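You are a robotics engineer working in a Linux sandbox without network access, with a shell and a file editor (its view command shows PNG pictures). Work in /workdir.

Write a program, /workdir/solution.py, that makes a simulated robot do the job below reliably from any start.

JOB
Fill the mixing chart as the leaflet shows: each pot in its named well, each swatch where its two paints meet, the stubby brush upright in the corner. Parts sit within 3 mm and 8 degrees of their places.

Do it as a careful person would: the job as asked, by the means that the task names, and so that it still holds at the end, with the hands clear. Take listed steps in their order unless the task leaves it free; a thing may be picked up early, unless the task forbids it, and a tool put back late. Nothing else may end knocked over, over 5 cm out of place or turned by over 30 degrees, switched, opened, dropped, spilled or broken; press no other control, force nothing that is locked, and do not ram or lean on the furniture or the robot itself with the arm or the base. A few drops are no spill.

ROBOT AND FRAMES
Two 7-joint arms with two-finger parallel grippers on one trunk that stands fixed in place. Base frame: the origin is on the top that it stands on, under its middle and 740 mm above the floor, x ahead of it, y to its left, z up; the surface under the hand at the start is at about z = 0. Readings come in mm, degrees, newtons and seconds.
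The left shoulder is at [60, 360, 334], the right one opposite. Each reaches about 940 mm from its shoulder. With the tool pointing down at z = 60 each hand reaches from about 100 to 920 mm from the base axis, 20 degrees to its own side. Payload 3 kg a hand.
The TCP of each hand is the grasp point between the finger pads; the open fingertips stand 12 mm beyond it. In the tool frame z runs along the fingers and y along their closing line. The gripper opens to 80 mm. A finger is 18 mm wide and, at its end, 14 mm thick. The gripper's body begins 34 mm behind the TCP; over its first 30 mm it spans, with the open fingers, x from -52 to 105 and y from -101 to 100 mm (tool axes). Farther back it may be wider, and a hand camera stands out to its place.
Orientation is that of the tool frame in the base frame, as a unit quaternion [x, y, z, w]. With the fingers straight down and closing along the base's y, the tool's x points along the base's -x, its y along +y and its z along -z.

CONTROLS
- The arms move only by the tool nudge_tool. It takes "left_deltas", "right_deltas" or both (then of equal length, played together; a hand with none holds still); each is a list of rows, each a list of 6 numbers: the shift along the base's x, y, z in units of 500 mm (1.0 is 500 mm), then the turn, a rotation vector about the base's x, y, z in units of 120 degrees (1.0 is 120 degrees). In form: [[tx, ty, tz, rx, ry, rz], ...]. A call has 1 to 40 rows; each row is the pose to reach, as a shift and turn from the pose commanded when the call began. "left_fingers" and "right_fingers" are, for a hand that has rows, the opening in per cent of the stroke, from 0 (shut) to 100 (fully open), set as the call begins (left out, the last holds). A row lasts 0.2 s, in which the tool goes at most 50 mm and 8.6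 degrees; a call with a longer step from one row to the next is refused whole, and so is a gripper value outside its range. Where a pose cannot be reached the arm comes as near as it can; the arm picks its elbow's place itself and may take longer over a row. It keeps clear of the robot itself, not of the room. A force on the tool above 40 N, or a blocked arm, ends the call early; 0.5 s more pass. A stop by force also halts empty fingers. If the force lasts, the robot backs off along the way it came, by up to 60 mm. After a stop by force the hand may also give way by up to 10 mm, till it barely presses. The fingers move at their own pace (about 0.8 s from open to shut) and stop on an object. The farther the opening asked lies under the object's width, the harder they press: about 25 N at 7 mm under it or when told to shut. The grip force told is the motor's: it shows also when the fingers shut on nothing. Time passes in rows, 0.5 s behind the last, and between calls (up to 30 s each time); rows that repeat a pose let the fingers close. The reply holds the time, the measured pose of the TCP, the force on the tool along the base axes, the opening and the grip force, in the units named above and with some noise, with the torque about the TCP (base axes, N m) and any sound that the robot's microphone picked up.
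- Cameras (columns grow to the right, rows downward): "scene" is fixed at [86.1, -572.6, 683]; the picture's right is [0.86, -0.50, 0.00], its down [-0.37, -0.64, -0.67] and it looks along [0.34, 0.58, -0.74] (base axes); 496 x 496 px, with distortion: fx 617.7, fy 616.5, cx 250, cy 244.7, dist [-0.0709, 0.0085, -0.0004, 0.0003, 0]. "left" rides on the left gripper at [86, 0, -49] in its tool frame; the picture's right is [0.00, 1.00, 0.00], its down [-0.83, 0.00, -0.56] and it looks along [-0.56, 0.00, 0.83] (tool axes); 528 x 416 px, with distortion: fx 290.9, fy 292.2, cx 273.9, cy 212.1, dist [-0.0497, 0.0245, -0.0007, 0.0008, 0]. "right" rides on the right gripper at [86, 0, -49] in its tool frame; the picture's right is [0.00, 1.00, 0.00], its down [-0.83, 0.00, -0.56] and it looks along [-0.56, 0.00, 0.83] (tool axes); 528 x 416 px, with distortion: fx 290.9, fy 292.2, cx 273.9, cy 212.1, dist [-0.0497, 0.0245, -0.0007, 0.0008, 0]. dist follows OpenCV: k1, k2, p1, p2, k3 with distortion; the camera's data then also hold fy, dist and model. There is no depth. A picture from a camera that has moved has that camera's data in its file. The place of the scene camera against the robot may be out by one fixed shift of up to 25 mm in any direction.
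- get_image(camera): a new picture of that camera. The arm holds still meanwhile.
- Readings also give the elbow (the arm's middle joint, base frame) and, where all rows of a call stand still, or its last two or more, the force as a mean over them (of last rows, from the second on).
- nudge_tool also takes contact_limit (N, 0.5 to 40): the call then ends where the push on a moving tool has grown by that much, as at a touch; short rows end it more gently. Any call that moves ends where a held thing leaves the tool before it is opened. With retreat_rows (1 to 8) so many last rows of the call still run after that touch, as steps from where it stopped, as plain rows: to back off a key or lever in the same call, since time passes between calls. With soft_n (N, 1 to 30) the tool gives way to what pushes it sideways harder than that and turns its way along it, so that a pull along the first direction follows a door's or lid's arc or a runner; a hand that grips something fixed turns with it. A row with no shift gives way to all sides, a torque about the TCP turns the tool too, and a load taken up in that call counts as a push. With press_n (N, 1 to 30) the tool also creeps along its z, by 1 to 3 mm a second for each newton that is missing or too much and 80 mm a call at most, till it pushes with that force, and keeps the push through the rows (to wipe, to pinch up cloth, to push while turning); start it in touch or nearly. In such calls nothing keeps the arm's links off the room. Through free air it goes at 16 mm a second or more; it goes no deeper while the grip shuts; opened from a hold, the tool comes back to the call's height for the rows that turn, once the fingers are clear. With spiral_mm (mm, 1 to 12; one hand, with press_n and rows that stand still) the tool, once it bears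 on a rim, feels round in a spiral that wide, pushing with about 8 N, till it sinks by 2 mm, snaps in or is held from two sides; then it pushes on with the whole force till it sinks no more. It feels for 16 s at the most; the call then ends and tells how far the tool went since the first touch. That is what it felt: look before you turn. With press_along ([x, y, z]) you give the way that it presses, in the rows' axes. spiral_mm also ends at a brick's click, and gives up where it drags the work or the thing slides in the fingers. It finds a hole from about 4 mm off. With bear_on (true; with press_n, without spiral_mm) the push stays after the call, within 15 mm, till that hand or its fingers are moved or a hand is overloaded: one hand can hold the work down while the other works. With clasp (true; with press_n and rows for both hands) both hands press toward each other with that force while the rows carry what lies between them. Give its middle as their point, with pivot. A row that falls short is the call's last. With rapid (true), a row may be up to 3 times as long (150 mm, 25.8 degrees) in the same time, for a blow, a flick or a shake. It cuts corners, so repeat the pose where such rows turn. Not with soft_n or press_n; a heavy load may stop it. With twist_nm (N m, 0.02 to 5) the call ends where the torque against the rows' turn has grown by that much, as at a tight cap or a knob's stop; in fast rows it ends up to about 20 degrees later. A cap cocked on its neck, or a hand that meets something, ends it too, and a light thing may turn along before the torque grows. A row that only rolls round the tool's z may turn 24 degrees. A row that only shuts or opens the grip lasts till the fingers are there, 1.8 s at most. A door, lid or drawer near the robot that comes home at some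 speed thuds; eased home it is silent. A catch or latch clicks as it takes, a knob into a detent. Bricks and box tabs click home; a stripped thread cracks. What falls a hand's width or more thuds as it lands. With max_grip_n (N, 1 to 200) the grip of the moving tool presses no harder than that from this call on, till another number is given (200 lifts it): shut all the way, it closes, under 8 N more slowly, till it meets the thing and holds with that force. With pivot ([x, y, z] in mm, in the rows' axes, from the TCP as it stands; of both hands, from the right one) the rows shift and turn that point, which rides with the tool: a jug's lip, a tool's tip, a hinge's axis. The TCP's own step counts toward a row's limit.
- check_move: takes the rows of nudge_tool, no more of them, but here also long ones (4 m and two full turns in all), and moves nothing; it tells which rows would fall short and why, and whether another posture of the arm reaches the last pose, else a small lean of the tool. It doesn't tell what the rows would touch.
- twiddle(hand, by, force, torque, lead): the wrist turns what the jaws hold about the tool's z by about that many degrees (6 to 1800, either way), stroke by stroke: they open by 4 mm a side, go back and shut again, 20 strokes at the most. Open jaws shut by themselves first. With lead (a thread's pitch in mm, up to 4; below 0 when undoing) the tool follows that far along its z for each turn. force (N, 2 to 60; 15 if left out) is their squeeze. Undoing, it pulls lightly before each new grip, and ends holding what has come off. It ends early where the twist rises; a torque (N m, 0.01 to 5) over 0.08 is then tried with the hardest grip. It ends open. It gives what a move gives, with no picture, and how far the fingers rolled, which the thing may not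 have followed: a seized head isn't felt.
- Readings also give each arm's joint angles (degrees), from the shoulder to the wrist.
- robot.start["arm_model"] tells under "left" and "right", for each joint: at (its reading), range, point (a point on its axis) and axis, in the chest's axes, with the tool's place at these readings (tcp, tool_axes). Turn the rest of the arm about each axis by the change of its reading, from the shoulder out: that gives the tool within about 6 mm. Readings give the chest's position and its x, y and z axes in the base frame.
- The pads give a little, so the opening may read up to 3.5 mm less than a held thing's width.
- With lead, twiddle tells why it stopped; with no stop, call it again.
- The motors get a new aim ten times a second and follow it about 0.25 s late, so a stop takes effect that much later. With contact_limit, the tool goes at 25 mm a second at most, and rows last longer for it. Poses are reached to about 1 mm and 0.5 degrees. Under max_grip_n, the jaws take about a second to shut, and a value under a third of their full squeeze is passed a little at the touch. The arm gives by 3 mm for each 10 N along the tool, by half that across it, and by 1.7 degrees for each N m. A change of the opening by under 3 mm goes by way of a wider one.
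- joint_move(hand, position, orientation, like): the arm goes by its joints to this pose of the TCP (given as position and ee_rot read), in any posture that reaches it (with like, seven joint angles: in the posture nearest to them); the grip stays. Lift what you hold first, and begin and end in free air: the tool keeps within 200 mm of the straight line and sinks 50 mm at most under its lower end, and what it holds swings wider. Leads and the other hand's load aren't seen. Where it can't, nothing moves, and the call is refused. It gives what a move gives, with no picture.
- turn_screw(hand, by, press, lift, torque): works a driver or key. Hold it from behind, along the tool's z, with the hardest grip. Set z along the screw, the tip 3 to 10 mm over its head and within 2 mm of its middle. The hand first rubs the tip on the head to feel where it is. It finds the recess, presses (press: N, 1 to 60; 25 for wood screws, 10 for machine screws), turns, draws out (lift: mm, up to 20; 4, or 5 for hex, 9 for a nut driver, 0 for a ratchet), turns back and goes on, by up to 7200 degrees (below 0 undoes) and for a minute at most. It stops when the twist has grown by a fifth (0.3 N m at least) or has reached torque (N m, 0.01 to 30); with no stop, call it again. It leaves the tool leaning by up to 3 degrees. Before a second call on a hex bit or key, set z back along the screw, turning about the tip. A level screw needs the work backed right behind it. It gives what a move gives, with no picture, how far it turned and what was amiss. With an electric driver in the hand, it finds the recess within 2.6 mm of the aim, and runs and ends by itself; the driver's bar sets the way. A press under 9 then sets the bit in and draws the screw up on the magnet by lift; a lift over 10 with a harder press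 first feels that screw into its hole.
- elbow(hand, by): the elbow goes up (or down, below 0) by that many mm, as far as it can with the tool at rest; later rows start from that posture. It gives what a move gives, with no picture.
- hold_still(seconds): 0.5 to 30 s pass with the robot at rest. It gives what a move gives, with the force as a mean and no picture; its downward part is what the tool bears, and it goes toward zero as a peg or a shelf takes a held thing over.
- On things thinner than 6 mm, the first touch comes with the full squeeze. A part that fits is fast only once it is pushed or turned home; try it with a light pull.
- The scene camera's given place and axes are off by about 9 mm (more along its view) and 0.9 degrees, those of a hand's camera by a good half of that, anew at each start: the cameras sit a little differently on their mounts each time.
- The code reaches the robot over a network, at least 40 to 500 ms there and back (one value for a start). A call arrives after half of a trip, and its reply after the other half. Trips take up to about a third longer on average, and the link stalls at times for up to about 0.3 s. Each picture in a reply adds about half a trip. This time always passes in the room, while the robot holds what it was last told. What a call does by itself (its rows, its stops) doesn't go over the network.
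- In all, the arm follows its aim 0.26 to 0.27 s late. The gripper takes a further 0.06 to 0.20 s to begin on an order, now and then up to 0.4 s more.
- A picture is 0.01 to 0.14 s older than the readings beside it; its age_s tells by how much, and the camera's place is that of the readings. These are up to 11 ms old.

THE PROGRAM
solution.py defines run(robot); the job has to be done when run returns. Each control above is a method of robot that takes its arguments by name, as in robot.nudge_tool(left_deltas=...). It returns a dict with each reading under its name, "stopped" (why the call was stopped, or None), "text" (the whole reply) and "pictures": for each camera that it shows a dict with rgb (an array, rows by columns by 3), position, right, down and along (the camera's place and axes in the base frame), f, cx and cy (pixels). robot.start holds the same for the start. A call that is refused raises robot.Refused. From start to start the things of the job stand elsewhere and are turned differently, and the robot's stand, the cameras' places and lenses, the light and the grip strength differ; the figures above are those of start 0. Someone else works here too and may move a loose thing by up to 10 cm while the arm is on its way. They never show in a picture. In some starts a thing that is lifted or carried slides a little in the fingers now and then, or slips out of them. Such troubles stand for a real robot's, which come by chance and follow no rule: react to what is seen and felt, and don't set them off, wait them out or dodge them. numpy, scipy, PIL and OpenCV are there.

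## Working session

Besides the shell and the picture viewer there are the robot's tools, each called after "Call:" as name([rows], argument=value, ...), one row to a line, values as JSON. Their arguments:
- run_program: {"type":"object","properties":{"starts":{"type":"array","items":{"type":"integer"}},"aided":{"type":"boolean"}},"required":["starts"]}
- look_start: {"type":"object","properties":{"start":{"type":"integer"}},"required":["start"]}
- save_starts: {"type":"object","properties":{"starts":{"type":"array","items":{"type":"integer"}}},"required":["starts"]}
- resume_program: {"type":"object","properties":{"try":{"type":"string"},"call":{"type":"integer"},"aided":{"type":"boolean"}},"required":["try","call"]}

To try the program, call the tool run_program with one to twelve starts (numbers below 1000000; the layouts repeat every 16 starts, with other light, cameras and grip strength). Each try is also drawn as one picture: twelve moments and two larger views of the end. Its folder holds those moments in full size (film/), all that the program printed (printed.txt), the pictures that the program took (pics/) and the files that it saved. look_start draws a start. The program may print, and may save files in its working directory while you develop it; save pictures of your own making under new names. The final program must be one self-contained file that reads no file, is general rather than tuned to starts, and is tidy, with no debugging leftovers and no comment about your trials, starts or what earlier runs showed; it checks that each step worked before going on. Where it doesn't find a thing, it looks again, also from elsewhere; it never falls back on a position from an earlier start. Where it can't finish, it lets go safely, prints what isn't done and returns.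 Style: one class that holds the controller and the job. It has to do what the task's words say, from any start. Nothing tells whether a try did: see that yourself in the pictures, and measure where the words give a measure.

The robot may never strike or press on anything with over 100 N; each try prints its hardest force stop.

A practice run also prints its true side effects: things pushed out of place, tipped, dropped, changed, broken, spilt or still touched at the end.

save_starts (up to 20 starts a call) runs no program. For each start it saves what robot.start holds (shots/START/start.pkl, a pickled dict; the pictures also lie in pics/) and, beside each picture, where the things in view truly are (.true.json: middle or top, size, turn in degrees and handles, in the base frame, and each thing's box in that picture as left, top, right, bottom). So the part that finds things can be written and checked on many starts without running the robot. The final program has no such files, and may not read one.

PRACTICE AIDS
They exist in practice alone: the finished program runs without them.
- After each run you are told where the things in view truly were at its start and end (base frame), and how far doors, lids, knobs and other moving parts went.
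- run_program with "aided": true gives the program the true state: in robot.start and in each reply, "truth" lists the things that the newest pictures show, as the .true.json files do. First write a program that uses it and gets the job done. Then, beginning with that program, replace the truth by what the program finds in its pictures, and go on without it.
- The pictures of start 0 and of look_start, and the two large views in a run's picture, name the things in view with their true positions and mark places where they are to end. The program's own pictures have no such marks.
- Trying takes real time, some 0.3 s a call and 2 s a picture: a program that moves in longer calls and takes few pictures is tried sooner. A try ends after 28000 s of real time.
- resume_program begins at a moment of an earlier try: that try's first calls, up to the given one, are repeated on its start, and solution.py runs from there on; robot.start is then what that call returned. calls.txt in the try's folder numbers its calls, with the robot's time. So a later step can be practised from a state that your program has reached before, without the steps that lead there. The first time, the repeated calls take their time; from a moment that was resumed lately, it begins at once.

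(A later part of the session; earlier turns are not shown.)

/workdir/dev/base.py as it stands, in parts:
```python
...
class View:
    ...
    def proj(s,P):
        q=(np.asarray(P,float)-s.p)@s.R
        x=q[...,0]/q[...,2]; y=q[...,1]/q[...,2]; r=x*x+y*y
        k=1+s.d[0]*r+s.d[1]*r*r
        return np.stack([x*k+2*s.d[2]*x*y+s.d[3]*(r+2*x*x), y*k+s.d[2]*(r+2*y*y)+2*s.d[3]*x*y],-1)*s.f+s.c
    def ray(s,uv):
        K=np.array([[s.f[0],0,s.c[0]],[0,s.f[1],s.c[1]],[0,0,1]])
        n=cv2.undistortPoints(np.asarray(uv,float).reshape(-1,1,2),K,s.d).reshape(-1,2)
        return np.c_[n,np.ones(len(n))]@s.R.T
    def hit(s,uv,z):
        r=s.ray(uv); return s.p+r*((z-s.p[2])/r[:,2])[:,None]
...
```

View /workdir/pics/m.png

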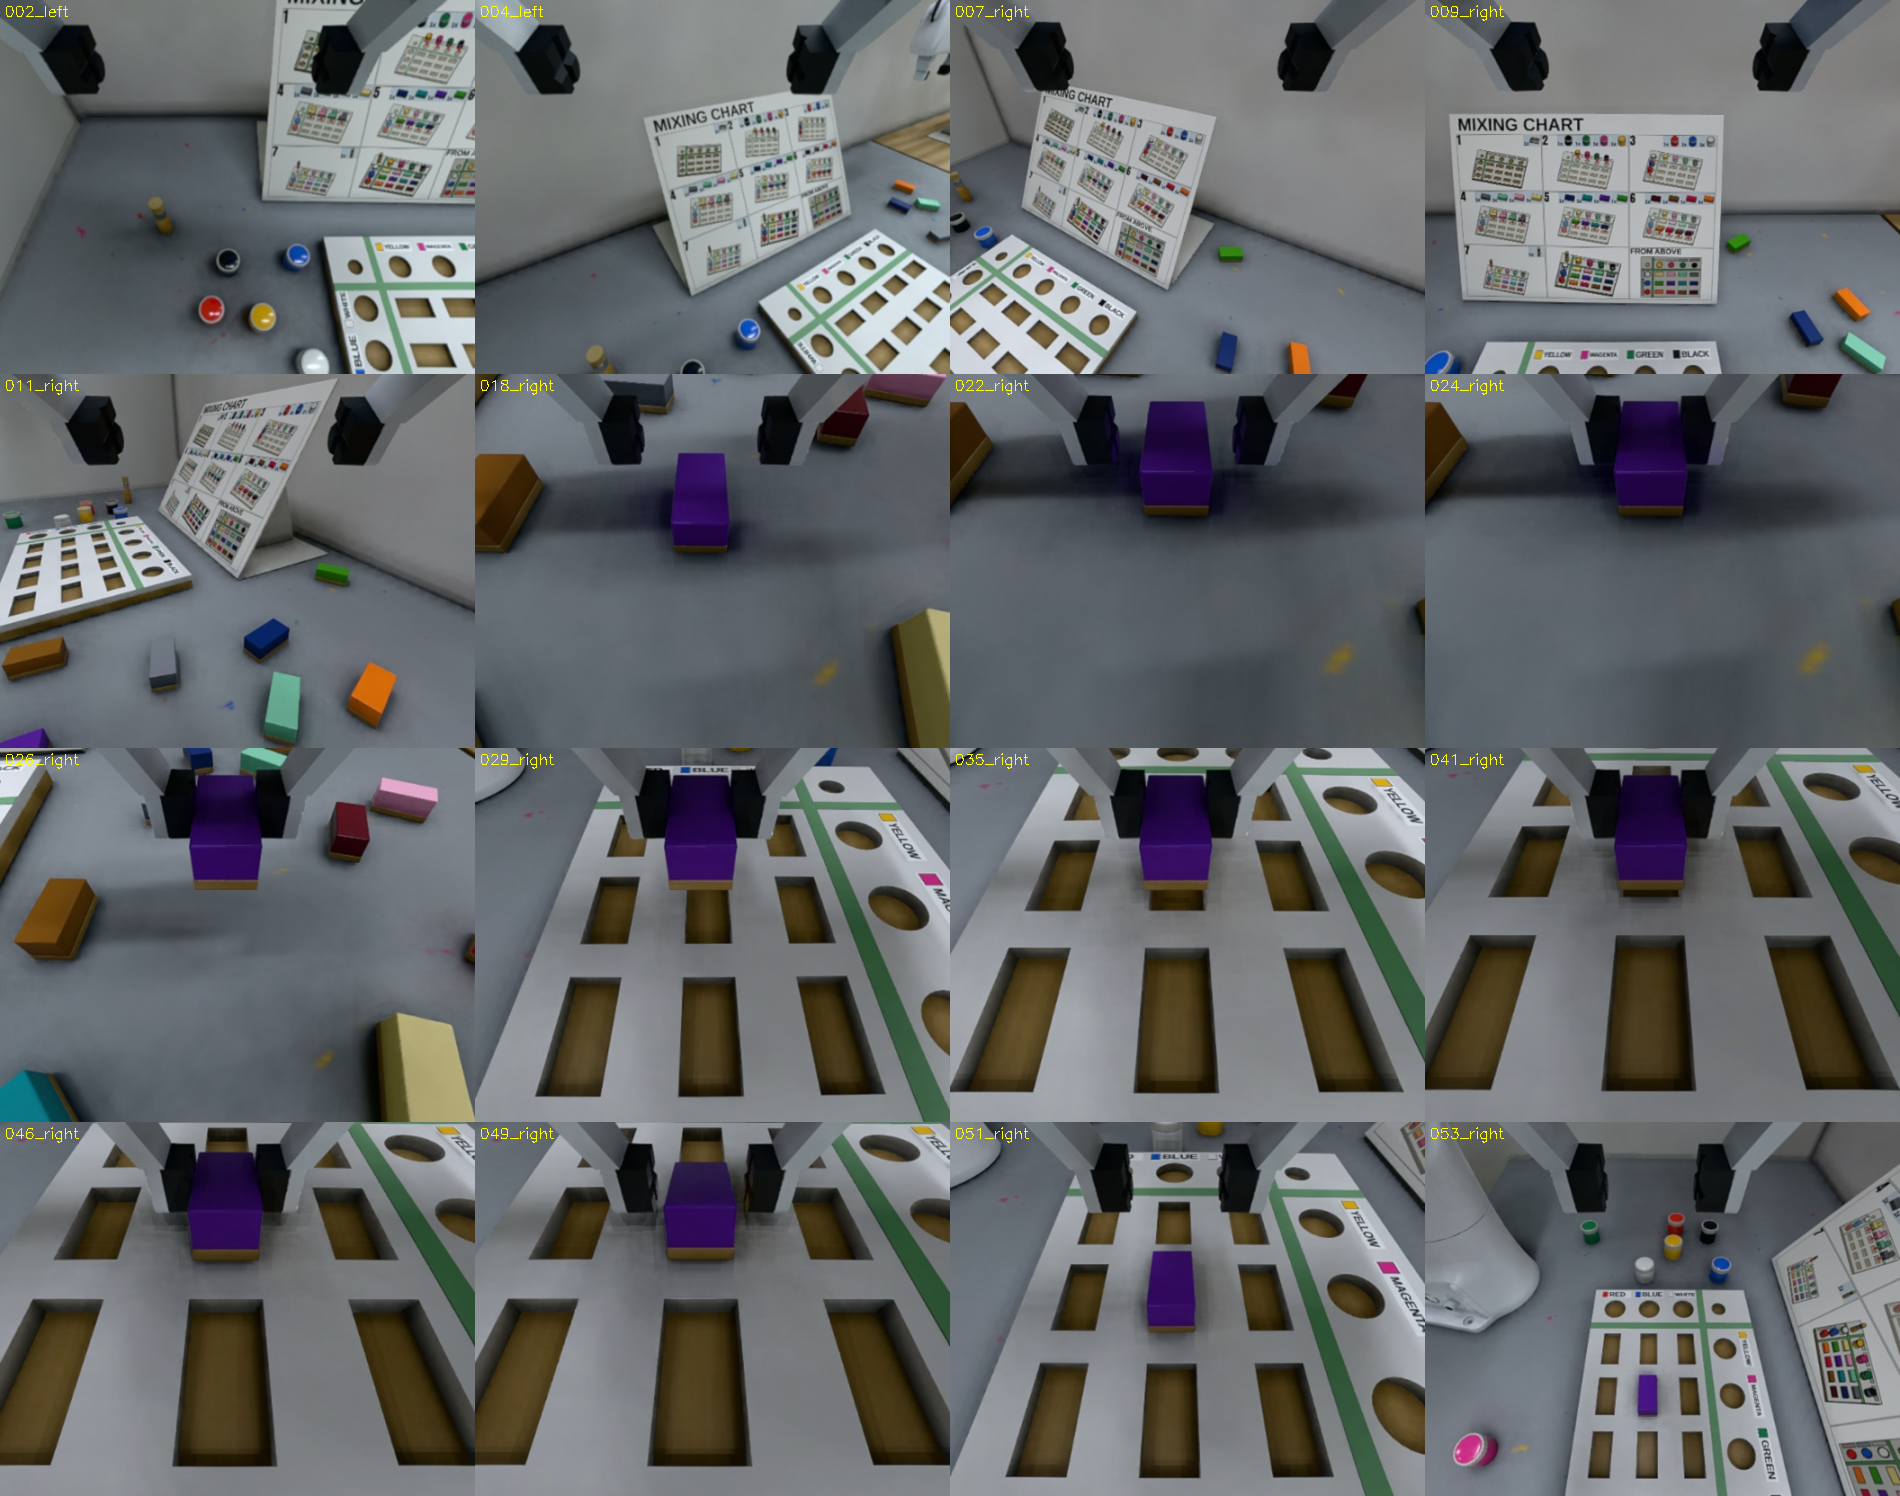

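```bash
cd /workdir; cat > solution.py <<'EOF'
import numpy as np, time, os, pickle
from scipy.spatial.transform import Rotation as Rot
DOWN=Rot.from_quat([0,1,0,0])
def run(robot):
    rng=np.random.default_rng(0)
    cmd={h:(np.array(robot.start[h+'_position']),Rot.from_quat(robot.start[h+'_ee_rot'])) for h in ('left','right')}
    def ori(yaw,tilt): return Rot.from_euler('z',yaw,degrees=True)*Rot.from_euler('y',tilt,degrees=True)*DOWN
    def go(h,p,yaw=0,tilt=0,step=45,hold=0,**k):
        R=ori(yaw,tilt)
        p0,R0=cmd[h]
        d=np.array(p,float)-p0; w=(R*R0.inv()).as_rotvec(degrees=True)
        n=int(max(1,np.ceil(np.linalg.norm(d)/step),np.ceil(np.linalg.norm(w)/8)))
        rows=[list(d*(i+1)/n/500)+list(w*(i+1)/n/120) for i in range(n)]
        rows+=[rows[-1]]*hold
        r=robot.nudge_tool(**{h+'_deltas':rows},**k)
        cmd[h]=(np.array(p,float),R)
        print(r['t'],'d',np.round(d,1),'hold',hold,k,'err',np.round(np.array(r[h+'_position'])-p,1))
        return np.array(r[h+'_position'])
    go('left',[400,480,330])
    go('right',[330,100,200],90)
    p=np.array([319,169,60.])
    go('right',p,90)
    for i in range(5): go('right',p,90)
    for i in range(3): go('right',p,90,hold=6)
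    for k in ({},{'contact_limit':8}):
      for hold in (0,5):
        for d in ([.3,0,0],[.3,0,0],[.3,0,0],[-.3,0,0],[-.3,0,0],[0,.3,0],[0,.3,0],[0,-1,0],[1,0,0],[0,0,-3],[0,0,-3],[0,0,6]):
            p=p+d; go('right',p,90,hold=hold,**k)
    for step in (2,5,20):
      for hold in (0,5):
        for d in ([0,0,20],[0,0,-20]):
            p=p+d; go('right',p,90,hold=hold,step=step)
EOF
```

```text
(no output)
```

Call:
run_program(starts=[0])

```text
start 0: the program ran to its end; ended at 109 s after 71 calls; force stops 0; side effects: none; picture: runs/006_start0/film.png
truly, at the start (base frame, mm): yellow sample pot middle [359.0, 428.0, 17.0], turned -100.0 degrees; green sample pot middle [208.0, 467.0, 17.0], turned -47.0 degrees; black sample pot middle [428.0, 469.0, 17.0], turned -155.0 degrees; white sample pot middle [311.0, 374.0, 17.0], turned -149.0 degrees; blue sample pot middle [435.0, 374.0, 17.0], turned 80.0 degrees; red sample pot middle [368.0, 489.0, 17.0], turned -121.0 degrees; cream swatch middle [185.0, -203.0, 10.0], turned -21.0 degrees; pale pink swatch middle [380.0, -300.0, 10.0], turned 59.0 degrees; mint swatch middle [452.0, -195.0, 10.0], turned -137.0 degrees; grey swatch middle [386.0, -108.0, 10.0], turned -108.0 degrees; leaf green swatch middle [652.0, -74.0, 10.0], turned 120.0 degrees; violet swatch middle [273.0, -138.0, 10.0], turned 173.0 degrees; teal swatch middle [183.0, -58.0, 10.0], turned -142.0 degrees; navy swatch middle [485.0, -132.0, 10.0], turned 10.0 degrees; orange swatch middle [521.0, -224.0, 10.0], turned -164.0 degrees; crimson swatch middle [228.0, -289.0, 10.0], turned 40.0 degrees
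truly, at the end (base frame, mm): white sample pot middle [311.0, 374.0, 17.0], turned -149.0 degrees; blue sample pot middle [435.0, 374.0, 17.0], turned 80.0 degrees; pale pink swatch middle [380.0, -300.0, 10.0], turned 59.0 degrees; mint swatch middle [452.0, -195.0, 10.0], turned -137.0 degrees; grey swatch middle [386.0, -108.0, 10.0], turned -108.0 degrees; leaf green swatch middle [652.0, -74.0, 10.0], turned 120.0 degrees; violet swatch middle [273.0, -138.0, 10.0], turned 173.0 degrees; teal swatch middle [183.0, -58.0, 10.0], turned -142.0 degrees; navy swatch middle [485.0, -132.0, 10.0], turned 10.0 degrees; orange swatch middle [521.0, -224.0, 10.0], turned -164.0 degrees; crimson swatch middle [228.0, -289.0, 10.0], turned 40.0 degrees; brown swatch middle [285.0, -44.0, 10.0], turned 171.0 degrees; maroon swatch middle [343.0, -235.0, 10.0], turned -20.0 degrees; stubby brush middle [488.0, 565.0, 40.0], turned -79.0 degrees; mixing chart board middle [351.0, 170.0, 11.0], turned -90.0 degrees; mixing chart leaflet middle [629.0, 202.0, 133.0], turned -91.0 degrees
hold 5 {} err [ 0.4  0.2 -1.1]
46.4 d [ 0.  0. -3.] hold 5 {} err [0.7 0.3 0. ]
48.3 d [ 0.  0. -3.] hold 5 {} err [-0.3  0.8 -0.3]
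50.1 d [0. 0. 6.] hold 5 {} err [ 0.1  1.4 -0.5]
51.0 d [0.3 0.  0. ] hold 0 {'contact_limit': 8} err [ 0.7  0.9 -0.6]
51.9 d [0.3 0.  0. ] hold 0 {'contact_limit': 8} err [-0.2  0.1 -0.7]
52.8 d [0.3 0.  0. ] hold 0 {'contact_limit': 8} err [-0.4  0.1 -0.8]
53.6 d [-0.3  0.   0. ] hold 0 {'contact_limit': 8} err [-0.1  0.1 -0.8]
54.5 d [-0.3  0.   0. ] hold 0 {'contact_limit': 8} err [ 0.2  0.1 -0.7]
55.4 d [0.  0.3 0. ] hold 0 {'contact_limit': 8} err [0.5 0.6 0.1]
56.2 d [0.  0.3 0. ] hold 0 {'contact_limit': 8} err [-0.3  0.8  0.2]
57.1 d [ 0. -1.  0.] hold 0 {'contact_limit': 8} err [-0.   0.6  0.3]
58.0 d [1. 0. 0.] hold 0 {'contact_limit': 8} err [-0.  -0.   0.1]
58.9 d [ 0.  0. -3.] hold 0 {'contact_limit': 8} err [-0.1 -0.1 -0.2]
59.8 d [ 0.  0. -3.] hold 0 {'contact_limit': 8} err [-0.9  0.2 -0.5]
60.7 d [0. 0. 6.] hold 0 {'contact_limit': 8} err [-1.   0.5 -0.8]
62.5 d [0.3 0.  0. ] hold 5 {'contact_limit': 8} err [-0.4 -0.4 -0.1]
64.4 d [0.3 0.  0. ] hold 5 {'contact_limit': 8} err [-0.7 -0.4 -0.1]
66.3 d [0.3 0.  0. ] hold 5 {'contact_limit': 8} err [-1.  -0.3 -0.1]
68.2 d [-0.3  0.   0. ] hold 5 {'contact_limit': 8} err [-0.3  0.5 -0.9]
70.0 d [-0.3  0.   0. ] hold 5 {'contact_limit': 8} err [-0.8  1.2  0. ]
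71.9 d [0.  0.3 0. ] hold 5 {'contact_limit': 8} err [ 0.3  0.4 -1.2]
73.8 d [0.  0.3 0. ] hold 5 {'contact_limit': 8} err [ 0.3  0.1 -1.2]
75.7 d [ 0. -1.  0.] hold 5 {'contact_limit': 8} err [ 0.3  1.1 -1.2]
77.5 d [1. 0. 0.] hold 5 {'contact_limit': 8} err [-0.2  0.5  0. ]
79.4 d [ 0.  0. -3.] hold 5 {'contact_limit': 8} err [-0.1  0.2 -0.4]
81.3 d [ 0.  0. -3.] hold 5 {'contact_limit': 8} err [-0.2  0.3  0.3]
83.2 d [0. 0. 6.] hold 5 {'contact_limit': 8} err [ 0.3 -0.5  0.5]
85.9 d [ 0.  0. 20.] hold 0 {} err [-1.3  0.2 -0.2]
88.6 d [  0.   0. -20.] hold 0 {} err [0.5 0.6 0.3]
92.2 d [ 0.  0. 20.] hold 5 {} err [ 0.1 -0.5 -0.7]
95.9 d [  0.   0. -20.] hold 5 {} err [ 0.4 -0.1  0.3]
97.4 d [ 0.  0. 20.] hold 0 {} err [1.2 0.4 0.2]
98.9 d [  0.   0. -20.] hold 0 {} err [ 0.5  0.9 -0.1]
101.3 d [ 0.  0. 20.] hold 5 {} err [ 0.7  0.2 -0.6]
103.8 d [  0.   0. -20.] hold 5 {} err [ 0.5 -0.1  0.9]
104.7 d [ 0.  0. 20.] hold 0 {} err [ 0.1 -1.4  0.5]
105.6 d [  0.   0. -20.] hold 0 {} err [-0.7  0.2  0.2]
107.5 d [ 0.  0. 20.] hold 5 {} err [-1.2  0.3  1.2]
109.3 d [  0.   0. -20.] hold 5 {} err [-1.6  0.3  1.2]
```

```bash
cd /workdir; cat runs/006_start0/printed.txt
```

```text
2.0 d [-173.2  159.2   52.4] hold 0 {} err [ 0.3 -2.2  0.4]
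5.1 d [-214.5  230.6 -107.9] hold 0 {} err [-1.5  1.7  3. ]
6.5 d [ -11.   69. -140.] hold 0 {} err [-1.4  2.1  0.6]
7.4 d [0. 0. 0.] hold 0 {} err [-1.5  1.8  0.6]
8.3 d [0. 0. 0.] hold 0 {} err [-1.5  1.8  0.6]
9.2 d [0. 0. 0.] hold 0 {} err [-1.5  1.8  0.6]
10.0 d [0. 0. 0.] hold 0 {} err [-1.5  1.8  0.6]
10.9 d [0. 0. 0.] hold 0 {} err [-1.5  1.8  0.6]
13.0 d [0. 0. 0.] hold 6 {} err [-1.5  1.8  0.6]
15.1 d [0. 0. 0.] hold 6 {} err [-1.5  1.8  0.6]
17.1 d [0. 0. 0.] hold 6 {} err [-1.5  1.8  0.6]
18.0 d [0.3 0.  0. ] hold 0 {} err [-0.9  1.3  0.7]
18.9 d [0.3 0.  0. ] hold 0 {} err [-1.6  0.4  0.7]
19.8 d [0.3 0.  0. ] hold 0 {} err [-1.  -0.3  0.7]
20.6 d [-0.3  0.   0. ] hold 0 {} err [-0.7 -0.2  0.7]
21.5 d [-0.3  0.   0. ] hold 0 {} err [-0.4 -0.2  0.7]
22.4 d [0.  0.3 0. ] hold 0 {} err [-0.4 -0.5  0.7]
23.3 d [0.  0.3 0. ] hold 0 {} err [-0.8  0.6 -0.6]
24.1 d [ 0. -1.  0.] hold 0 {} err [-0.4  0.4  0.8]
25.0 d [1. 0. 0.] hold 0 {} err [-0.8  1.3 -0.4]
25.9 d [ 0.  0. -3.] hold 0 {} err [-1.   0.6 -0.2]
26.8 d [ 0.  0. -3.] hold 0 {} err [-1.   0.2 -0.2]
27.6 d [0. 0. 6.] hold 0 {} err [-1.   0.1  0.5]
29.5 d [0.3 0.  0. ] hold 5 {} err [-0.9 -0.   0.3]
31.4 d [0.3 0.  0. ] hold 5 {} err [-1.2 -0.   0.3]
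33.3 d [0.3 0.  0. ] hold 5 {} err [-1.5 -0.   0.2]
35.1 d [-0.3  0.   0. ] hold 5 {} err [-1.2 -0.   0.3]
37.0 d [-0.3  0.   0. ] hold 5 {} err [-0.6  0.5 -0.7]
38.9 d [0.  0.3 0. ] hold 5 {} err [-0.6  0.2 -0.7]
40.8 d [0.  0.3 0. ] hold 5 {} err [0.2 0.8 0.2]
42.6 d [ 0. -1.  0.] hold 5 {} err [-0.2  1.1 -0.9]
44.5 d [1. 0. 0.] hold 5 {} err [ 0.4  0.2 -1.1]
46.4 d [ 0.  0. -3.] hold 5 {} err [0.7 0.3 0. ]
48.3 d [ 0.  0. -3.] hold 5 {} err [-0.3  0.8 -0.3]
50.1 d [0. 0. 6.] hold 5 {} err [ 0.1  1.4 -0.5]
51.0 d [0.3 0.  0. ] hold 0 {'contact_limit': 8} err [ 0.7  0.9 -0.6]
51.9 d [0.3 0.  0. ] hold 0 {'contact_limit': 8} err [-0.2  0.1 -0.7]
52.8 d [0.3 0.  0. ] hold 0 {'contact_limit': 8} err [-0.4  0.1 -0.8]
53.6 d [-0.3  0.   0. ] hold 0 {'contact_limit': 8} err [-0.1  0.1 -0.8]
54.5 d [-0.3  0.   0. ] hold 0 {'contact_limit': 8} err [ 0.2  0.1 -0.7]
55.4 d [0.  0.3 0. ] hold 0 {'contact_limit': 8} err [0.5 0.6 0.1]
56.2 d [0.  0.3 0. ] hold 0 {'contact_limit': 8} err [-0.3  0.8  0.2]
57.1 d [ 0. -1.  0.] hold 0 {'contact_limit': 8} err [-0.   0.6  0.3]
58.0 d [1. 0. 0.] hold 0 {'contact_limit': 8} err [-0.  -0.   0.1]
58.9 d [ 0.  0. -3.] hold 0 {'contact_limit': 8} err [-0.1 -0.1 -0.2]
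59.8 d [ 0.  0. -3.] hold 0 {'contact_limit': 8} err [-0.9  0.2 -0.5]
60.7 d [0. 0. 6.] hold 0 {'contact_limit': 8} err [-1.   0.5 -0.8]
62.5 d [0.3 0.  0. ] hold 5 {'contact_limit': 8} err [-0.4 -0.4 -0.1]
64.4 d [0.3 0.  0. ] hold 5 {'contact_limit': 8} err [-0.7 -0.4 -0.1]
66.3 d [0.3 0.  0. ] hold 5 {'contact_limit': 8} err [-1.  -0.3 -0.1]
68.2 d [-0.3  0.   0. ] hold 5 {'contact_limit': 8} err [-0.3  0.5 -0.9]
70.0 d [-0.3  0.   0. ] hold 5 {'contact_limit': 8} err [-0.8  1.2  0. ]
71.9 d [0.  0.3 0. ] hold 5 {'contact_limit': 8} err [ 0.3  0.4 -1.2]
73.8 d [0.  0.3 0. ] hold 5 {'contact_limit': 8} err [ 0.3  0.1 -1.2]
75.7 d [ 0. -1.  0.] hold 5 {'contact_limit': 8} err [ 0.3  1.1 -1.2]
77.5 d [1. 0. 0.] hold 5 {'contact_limit': 8} err [-0.2  0.5  0. ]
79.4 d [ 0.  0. -3.] hold 5 {'contact_limit': 8} err [-0.1  0.2 -0.4]
81.3 d [ 0.  0. -3.] hold 5 {'contact_limit': 8} err [-0.2  0.3  0.3]
83.2 d [0. 0. 6.] hold 5 {'contact_limit': 8} err [ 0.3 -0.5  0.5]
85.9 d [ 0.  0. 20.] hold 0 {} err [-1.3  0.2 -0.2]
88.6 d [  0.   0. -20.] hold 0 {} err [0.5 0.6 0.3]
92.2 d [ 0.  0. 20.] hold 5 {} err [ 0.1 -0.5 -0.7]
95.9 d [  0.   0. -20.] hold 5 {} err [ 0.4 -0.1  0.3]
97.4 d [ 0.  0. 20.] hold 0 {} err [1.2 0.4 0.2]
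98.9 d [  0.   0. -20.] hold 0 {} err [ 0.5  0.9 -0.1]
101.3 d [ 0.  0. 20.] hold 5 {} err [ 0.7  0.2 -0.6]
103.8 d [  0.   0. -20.] hold 5 {} err [ 0.5 -0.1  0.9]
104.7 d [ 0.  0. 20.] hold 0 {} err [ 0.1 -1.4  0.5]
105.6 d [  0.   0. -20.] hold 0 {} err [-0.7  0.2  0.2]
107.5 d [ 0.  0. 20.] hold 5 {} err [-1.2  0.3  1.2]
109.3 d [  0.   0. -20.] hold 5 {} err [-1.6  0.3  1.2]
```

```bash
cd /workdir; python3 - <<'EOF'
import sys; sys.path.insert(0,'/workdir/dev')
from base import *
out=[]
for s,c,r in ((6,(60,0,100),130),(5,(0,0,60),70),(2,(0,0,60),70),(3,(0,0,60),70),(11,(60,360,60),90),(8,(60,360,60),90)):
    V=View(pickle.load(open(f'shots/{s}/start.pkl','rb'))['pictures']['scene'])
    c=V.proj(np.array(c,float)); k=600/(2*r)
    M=np.array([[k,0,300-k*c[0]],[0,k,300-k*c[1]]])
    I=cv2.warpAffine(V.rgb,M,(600,600),flags=cv2.INTER_CUBIC)
    def pl(P,col):
        cv2.polylines(I,[((V.proj(P)*k+M[:,2])*16).astype(np.int32)],True,col,1,cv2.LINE_AA,4)
    a=np.linspace(0,2*np.pi,40)
    for z,col in((0,(255,0,0)),(100,(0,255,0))):
        pl(np.array([[-40,-30,z],[70,-30,z],[70,30,z],[-40,30,z]],float),col)
    for y in (360,-360):
        pl(np.c_[60+80*np.cos(a),y+80*np.sin(a),0*a],(255,0,0)); pl(np.c_[60+60*np.cos(a),y+60*np.sin(a),0*a+140],(0,255,0))
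    pl(np.array([[0,0,z] for z in range(0,900,50)],float),(255,255,0))
    out.append(I)
cv2.imwrite('pics/r.png',np.vstack([np.hstack(out[:3]),np.hstack(out[3:])])[:,:,::-1])
EOF
```

```text
(no output)
```

View /workdir/pics/r.png

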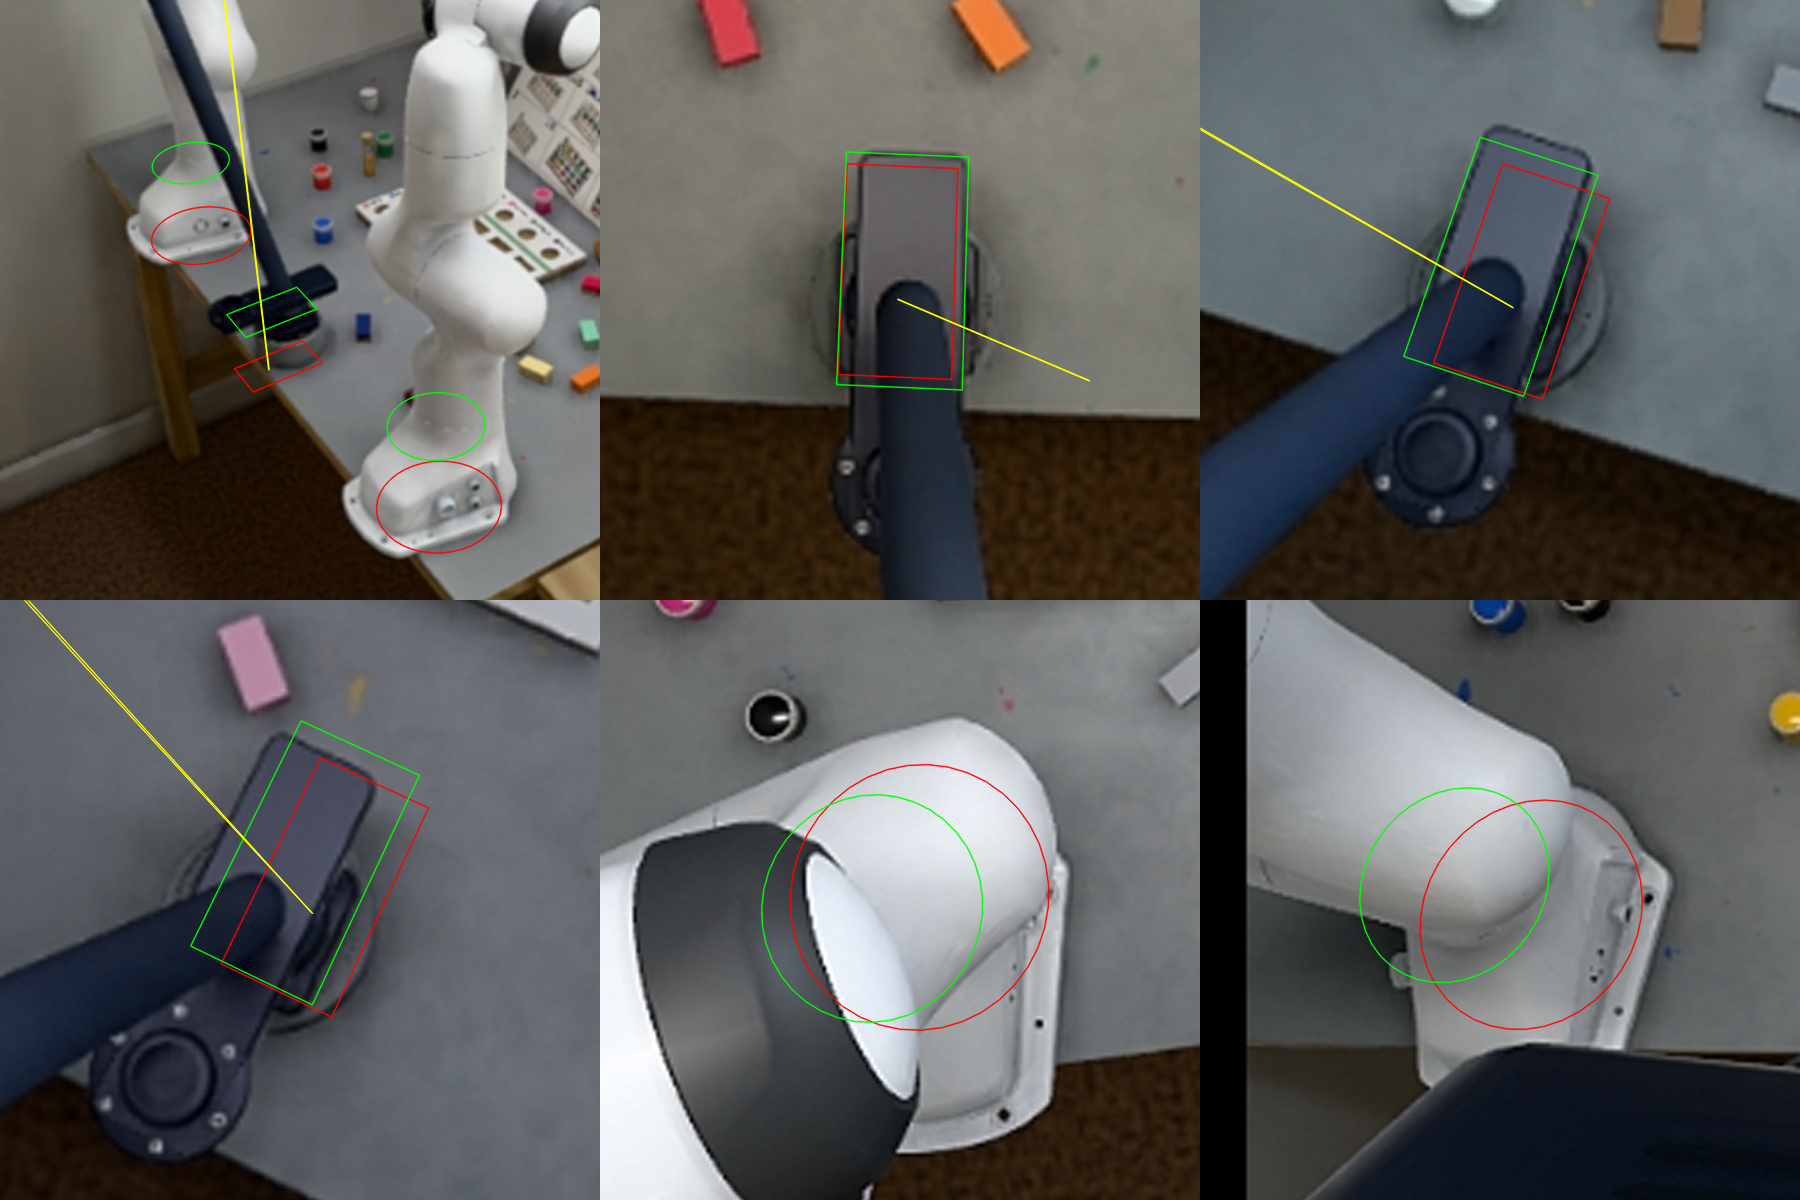

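```bash
cd /workdir; python3 - <<'EOF'
import sys,json; sys.path.insert(0,'/workdir/dev')
from base import *
def load(n):
    d=json.load(open(f'runs/005_start0/pics/{n}.json')); d['rgb']=cv2.imread(f'runs/005_start0/pics/{n}.png')[:,:,::-1].copy()
    return View(d,np.array([-.75,-1.85,.4,-.03,-.12,-.02]) if 'right' in n else np.array([-8.1,-.8,.6,-.33,.13,-.04]))
A,B,C=load('009_right'),load('007_right'),load('004_left')
f=lambda p,o:np.array([527-(p[0]-o)/.9,415-p[1]/.9])
def tri(obs):
    M=np.zeros((3,3));b=np.zeros(3)
    for V,uv in obs:
        r=V.ray(uv)[0];r/=np.linalg.norm(r);Q=np.eye(3)-np.outer(r,r);M+=Q;b+=Q@V.p
    return np.linalg.solve(M,b).round(0)
for n,a,b,c in (('TL',(1450,114),(1043,90),(644,118)),('TR',(1723,114),(1216,117),(836,91)),('BL',(1463,301),(1019,228),(692,295)),('BR',(1717,303),(1170,290),(851,217))):
    print(n,tri([(A,f(a,1425)),(B,f(b,950)),(C,f(c,475))]))
print('foot',B.hit(f((1214,222),950),0),C.hit(f((653,226),475),0))
print('wall',A.hit(f((1430,211),1425),0),A.hit(f((1840,214),1425),0),B.hit(f((1012,141),950),0),B.hit(f((950,168),950),0))
EOF
```

```text
TL [683. 408. 260.]
TR [666. -11. 266.]
BL [530. 408. -14.]
BR [532. -10.   0.]
foot [[727.82860425  -9.04464436   0.        ]] [[732.056035   405.92762334   0.        ]]
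wall [[759.67129574 624.31774962   0.        ]] [[ 746.99519648 -345.73036579    0.        ]] [[743.92869316 777.02318371   0.        ]] [[540.7292398  773.06651296   0.        ]]
```

```bash
cd /workdir; cat > dev/kin.py <<'EOF'
import numpy as np
from scipy.spatial.transform import Rotation
DOWN=np.diag([-1.,1,-1])
def tool(yaw,tilt=0): return Rotation.from_euler('ZY',[yaw,tilt],degrees=True).as_matrix()@DOWN
def forward(m,q):
    q=np.radians(np.atleast_2d(q)-m['at']); n=len(q)
    R=np.tile(np.eye(3),(n,1,1)); t=np.tile([0,0,334.],(n,1)); A=[];P=[]
    for i in range(7):
        a=np.array(m['axis'][i]);a=a/np.linalg.norm(a);p=np.array(m['point'][i])
        A.append(R@a);P.append(R@p+t)
        K=np.cross(np.eye(3),a)
        R=R@(np.eye(3)+np.sin(q[:,i])[:,None,None]*K+(1-np.cos(q[:,i]))[:,None,None]*(K@K))
        t=P[-1]-R@p
    return R@np.array(m['tcp'])+t,R@np.array(m['tool_axes']).T,np.stack(A,1),np.stack(P,1)
def ik(m,q,p,R,rest,it=40):
    lo,hi=np.array(m['range']).T
    q=np.atleast_2d(q).astype(float)
    for k in range(it):
        x,Rx,A,P=forward(m,q)
        e=np.c_[(p-x)/300,Rotation.from_matrix(R@Rx.transpose(0,2,1)).as_rotvec()]
        J=np.concatenate([np.cross(A,x[:,None]-P)/300,A],2).transpose(0,2,1)
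        Ji=J.transpose(0,2,1)@np.linalg.inv(J@J.transpose(0,2,1)+1e-3*np.eye(6))
        z=np.radians(rest-q)*(0.2 if k<it-8 else 0)
        d=np.degrees((Ji@(e-(J@z[...,None])[...,0])[...,None])[...,0]+z)
        q=np.clip(q+d/np.maximum(1,abs(d).max(1,keepdims=True)/25),lo+3,hi-3)
    return q,np.linalg.norm(e,axis=1)*300
EOF
cat > solution.py <<'EOF'
import sys,pickle; sys.path.insert(0,'/workdir/dev')
from kin import *
def run(robot):
    M=robot.start['arm_model']; st=dict(robot.start); log=[('start',dict(robot.start))]
    def jm(h,p,yaw,tilt,pic=True):
        R=tool(yaw,tilt); q,e=ik(M[h],st[h+'_joint angles'],np.array(p,float),R,np.array([0,-20,0,130,0,60,0]))
        try: st.update(robot.joint_move(hand=h,position=p,orientation=list(Rotation.from_matrix(R).as_quat()),like=list(q[0])))
        except robot.Refused as x: print('refused',h,p,x); return
        print(h,p,yaw,tilt,e.round(1),q[0].round(),st[h+'_joint angles'],st['t'],st['stopped'])
        if pic:
            im=dict(robot.get_image(camera=h)); log.append((h,dict(st),im))
    def up(h): 
        d=(400-st[h+'_position'][2])/500
        return [[0,0,d*i/4,0,0,0] for i in (1,2,3,4)]
    st.update(robot.nudge_tool(left_deltas=up('left'),right_deltas=up('right')))
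    jm('left',[380,450,420],0,0)
    jm('right',[400,-300,400],0,0)
    jm('right',[480,-330,300],0,25)
    jm('right',[300,-420,300],-20,32)
    jm('right',[250,-100,300],30,34)
    jm('right',[350,50,330],0,25)
    jm('right',[400,80,400],0,-10)
    jm('right',[350,80,200],60,15)
    jm('right',[320,80,200],-50,15)
    jm('right',[280,80,140],0,0)
    jm('right',[380,-380,420],0,0,False)
    jm('left',[460,450,300],0,25)
    jm('left',[300,500,300],20,32)
    jm('left',[260,170,300],-30,34)
    jm('left',[350,80,330],0,25)
    jm('left',[350,80,200],-60,15)
    jm('left',[320,80,200],50,15)
    jm('left',[280,80,140],0,0)
    jm('left',[380,450,420],45,0)
    pickle.dump(log,open('log.pkl','wb'))
EOF
```

```text
(no output)
```

Call:
run_program(starts=[0], aided=true)

```text
start 0: the program ran to its end; ended at 43 s after 38 calls; force stops 0; side effects: none; picture: runs/007_start0/film.png
truly, at the start (base frame, mm): yellow sample pot middle [359.0, 428.0, 17.0], turned -100.0 degrees; green sample pot middle [208.0, 467.0, 17.0], turned -47.0 degrees; black sample pot middle [428.0, 469.0, 17.0], turned -155.0 degrees; white sample pot middle [311.0, 374.0, 17.0], turned -149.0 degrees; blue sample pot middle [435.0, 374.0, 17.0], turned 80.0 degrees; red sample pot middle [368.0, 489.0, 17.0], turned -121.0 degrees; cream swatch middle [185.0, -203.0, 10.0], turned -21.0 degrees; pale pink swatch middle [380.0, -300.0, 10.0], turned 59.0 degrees; mint swatch middle [452.0, -195.0, 10.0], turned -137.0 degrees; grey swatch middle [386.0, -108.0, 10.0], turned -108.0 degrees; leaf green swatch middle [652.0, -74.0, 10.0], turned 120.0 degrees; violet swatch middle [273.0, -138.0, 10.0], turned 173.0 degrees; teal swatch middle [183.0,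 -58.0, 10.0], turned -142.0 degrees; navy swatch middle [485.0, -132.0, 10.0], turned 10.0 degrees; orange swatch middle [521.0, -224.0, 10.0], turned -164.0 degrees; crimson swatch middle [228.0, -289.0, 10.0], turned 40.0 degrees
truly, at the end (base frame, mm): yellow sample pot middle [359.0, 428.0, 17.0], turned -100.0 degrees; magenta sample pot middle [131.0, 110.0, 17.0], turned -86.0 degrees; green sample pot middle [208.0, 467.0, 17.0], turned -47.0 degrees; black sample pot middle [428.0, 469.0, 17.0], turned -155.0 degrees; white sample pot middle [311.0, 374.0, 17.0], turned -149.0 degrees; blue sample pot middle [435.0, 374.0, 17.0], turned 80.0 degrees; red sample pot middle [368.0, 489.0, 17.0], turned -121.0 degrees; cream swatch middle [185.0, -203.0, 10.0], turned -21.0 degrees; pale pink swatch middle [380.0, -300.0, 10.0], turned 59.0 degrees; mint swatch middle [452.0, -195.0, 10.0], turned -137.0 degrees; grey swatch middle [386.0, -108.0, 10.0], turned -108.0 degrees; leaf green swatch middle [652.0, -74.0, 10.0], turned 120.0 degrees; violet swatch middle [273.0, -138.0, 10.0], turned 173.0 degrees; teal swatch middle [183.0, -58.0, 10.0], turned -142.0 degrees; navy swatch middle [485.0, -132.0, 10.0], turned 10.0 degrees; orange swatch middle [521.0, -224.0, 10.0], turned -164.0 degrees
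left [380, 450, 420] 0 0 [0.] [ -6. -42.  -8. 143.  -5.  78. -10.] [-5.5, -42.1, -7.9, 143.4, -5.3, 78.6, -10.5] 3.3 None
right [400, -300, 400] 0 0 [0.] [  4. -39.   5. 145.   3.  74.   7.] [3.9, -39.2, 4.9, 144.8, 3.3, 74.3, 6.8] 5.4 None
right [480, -330, 300] 0 25 [0.] [  2.  -4.   2. 126.   2.  83.   3.] [1.4, -4.3, 2.0, 125.8, 1.5, 83.6, 2.8] 7.5 None
right [300, -420, 300] -20 32 [0.] [ -9. -31.  -6. 151.   0.  91.   6.] [-8.6, -31.1, -6.9, 151.6, -0.2, 90.9, 6.6] 9.6 None
right [250, -100, 300] 30 34 [0.] [ 24. -18.  23. 139.  14.  91.   9.] [22.7, -18.1, 23.7, 139.4, 14.3, 90.9, 9.3] 11.8 None
right [350, 50, 330] 0 25 [0.] [ 25.   2.  24. 115.  18.  81.  43.] [21.0, 2.5, 27.2, 114.8, 17.4, 80.7, 43.0] 13.7 None
right [400, 80, 400] 0 -10 [0.] [ 23.  -5.  30. 115.  -6.  63.  56.] [23.6, -4.9, 30.2, 115.1, -6.5, 63.5, 56.5] 15.6 None
right [350, 80, 200] 60 15 [0.] [ 33.  15.  25. 118.  -8.  63.   2.] [31.8, 15.7, 26.3, 118.2, -8.5, 63.2, 3.0] 18.0 None
right [320, 80, 200] -50 15 [0.] [ 32.   4.  25. 137.  21.  37.  90.] [34.4, 4.0, 22.4, 136.8, 21.8, 37.0, 89.4] 21.2 None
right [280, 80, 140] 0 0 [0.] [ 42.  10.  21. 139.  -7.  32.  68.] [39.2, 10.4, 23.5, 139.0, -7.9, 31.7, 69.0] 23.0 None
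right [380, -380, 420] 0 0 [0.] [ -1. -44.  -2. 145.  -1.  79.  -2.] [-1.4, -44.1, -1.8, 145.0, -0.9, 79.1, -2.6] 25.8 None
left [460, 450, 300] 0 25 [0.] [ -5.  -7.  -5. 128.  -5.  83.  -9.] [-3.7, -6.3, -6.6, 128.1, -5.1, 83.1, -8.3] 27.7 None
left [300, 500, 300] 20 32 [0.] [-14. -25. -12. 147.  -7.  90.  -2.] [-13.1, -25.8, -13.5, 146.9, -7.6, 90.1, -1.4] 29.5 None
left [260, 170, 300] -30 34 [0.] [ 21. -25.  17. 146.  10.  92.   2.] [20.1, -25.2, 18.3, 146.0, 10.1, 92.2, 1.6] 31.8 None
left [350, 80, 330] 0 25 [0.] [ 17. -13.  19. 131.  18.  83.  29.] [15.1, -13.6, 20.5, 131.0, 18.7, 83.4, 28.5] 33.6 None
left [350, 80, 200] -60 15 [0.] [ 23.  -6.  22. 144.  -2.  56. -14.] [20.8, -5.4, 24.7, 143.7, -1.9, 56.0, -13.7] 35.7 None
left [320, 80, 200] 50 15 [0.] [ 17. -17.  27. 157.  34.  43.  67.] [17.2, -16.8, 27.1, 156.9, 34.2, 42.8, 67.2] 38.8 None
left [280, 80, 140] 0 0 [0.] [ 23. -11.  32. 164.  13.  26.  43.] [21.0, -10.9, 34.3, 163.9, 14.2, 25.7, 41.8] 40.5 None
left [380, 450, 420] 45 0 [0.] [-16. -42.  -0. 143.  -0.  78.  29.] [-15.4, -41.7, -0.4, 143.6, 0.1, 78.0, 29.1] 42.9 None
```

```bash
cd /workdir; sed -i "s/^        print(h,p,yaw,tilt,e.round.*$/        if st['stopped']: print(st['stopped'])/" solution.py
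```

```text
(no output)
```

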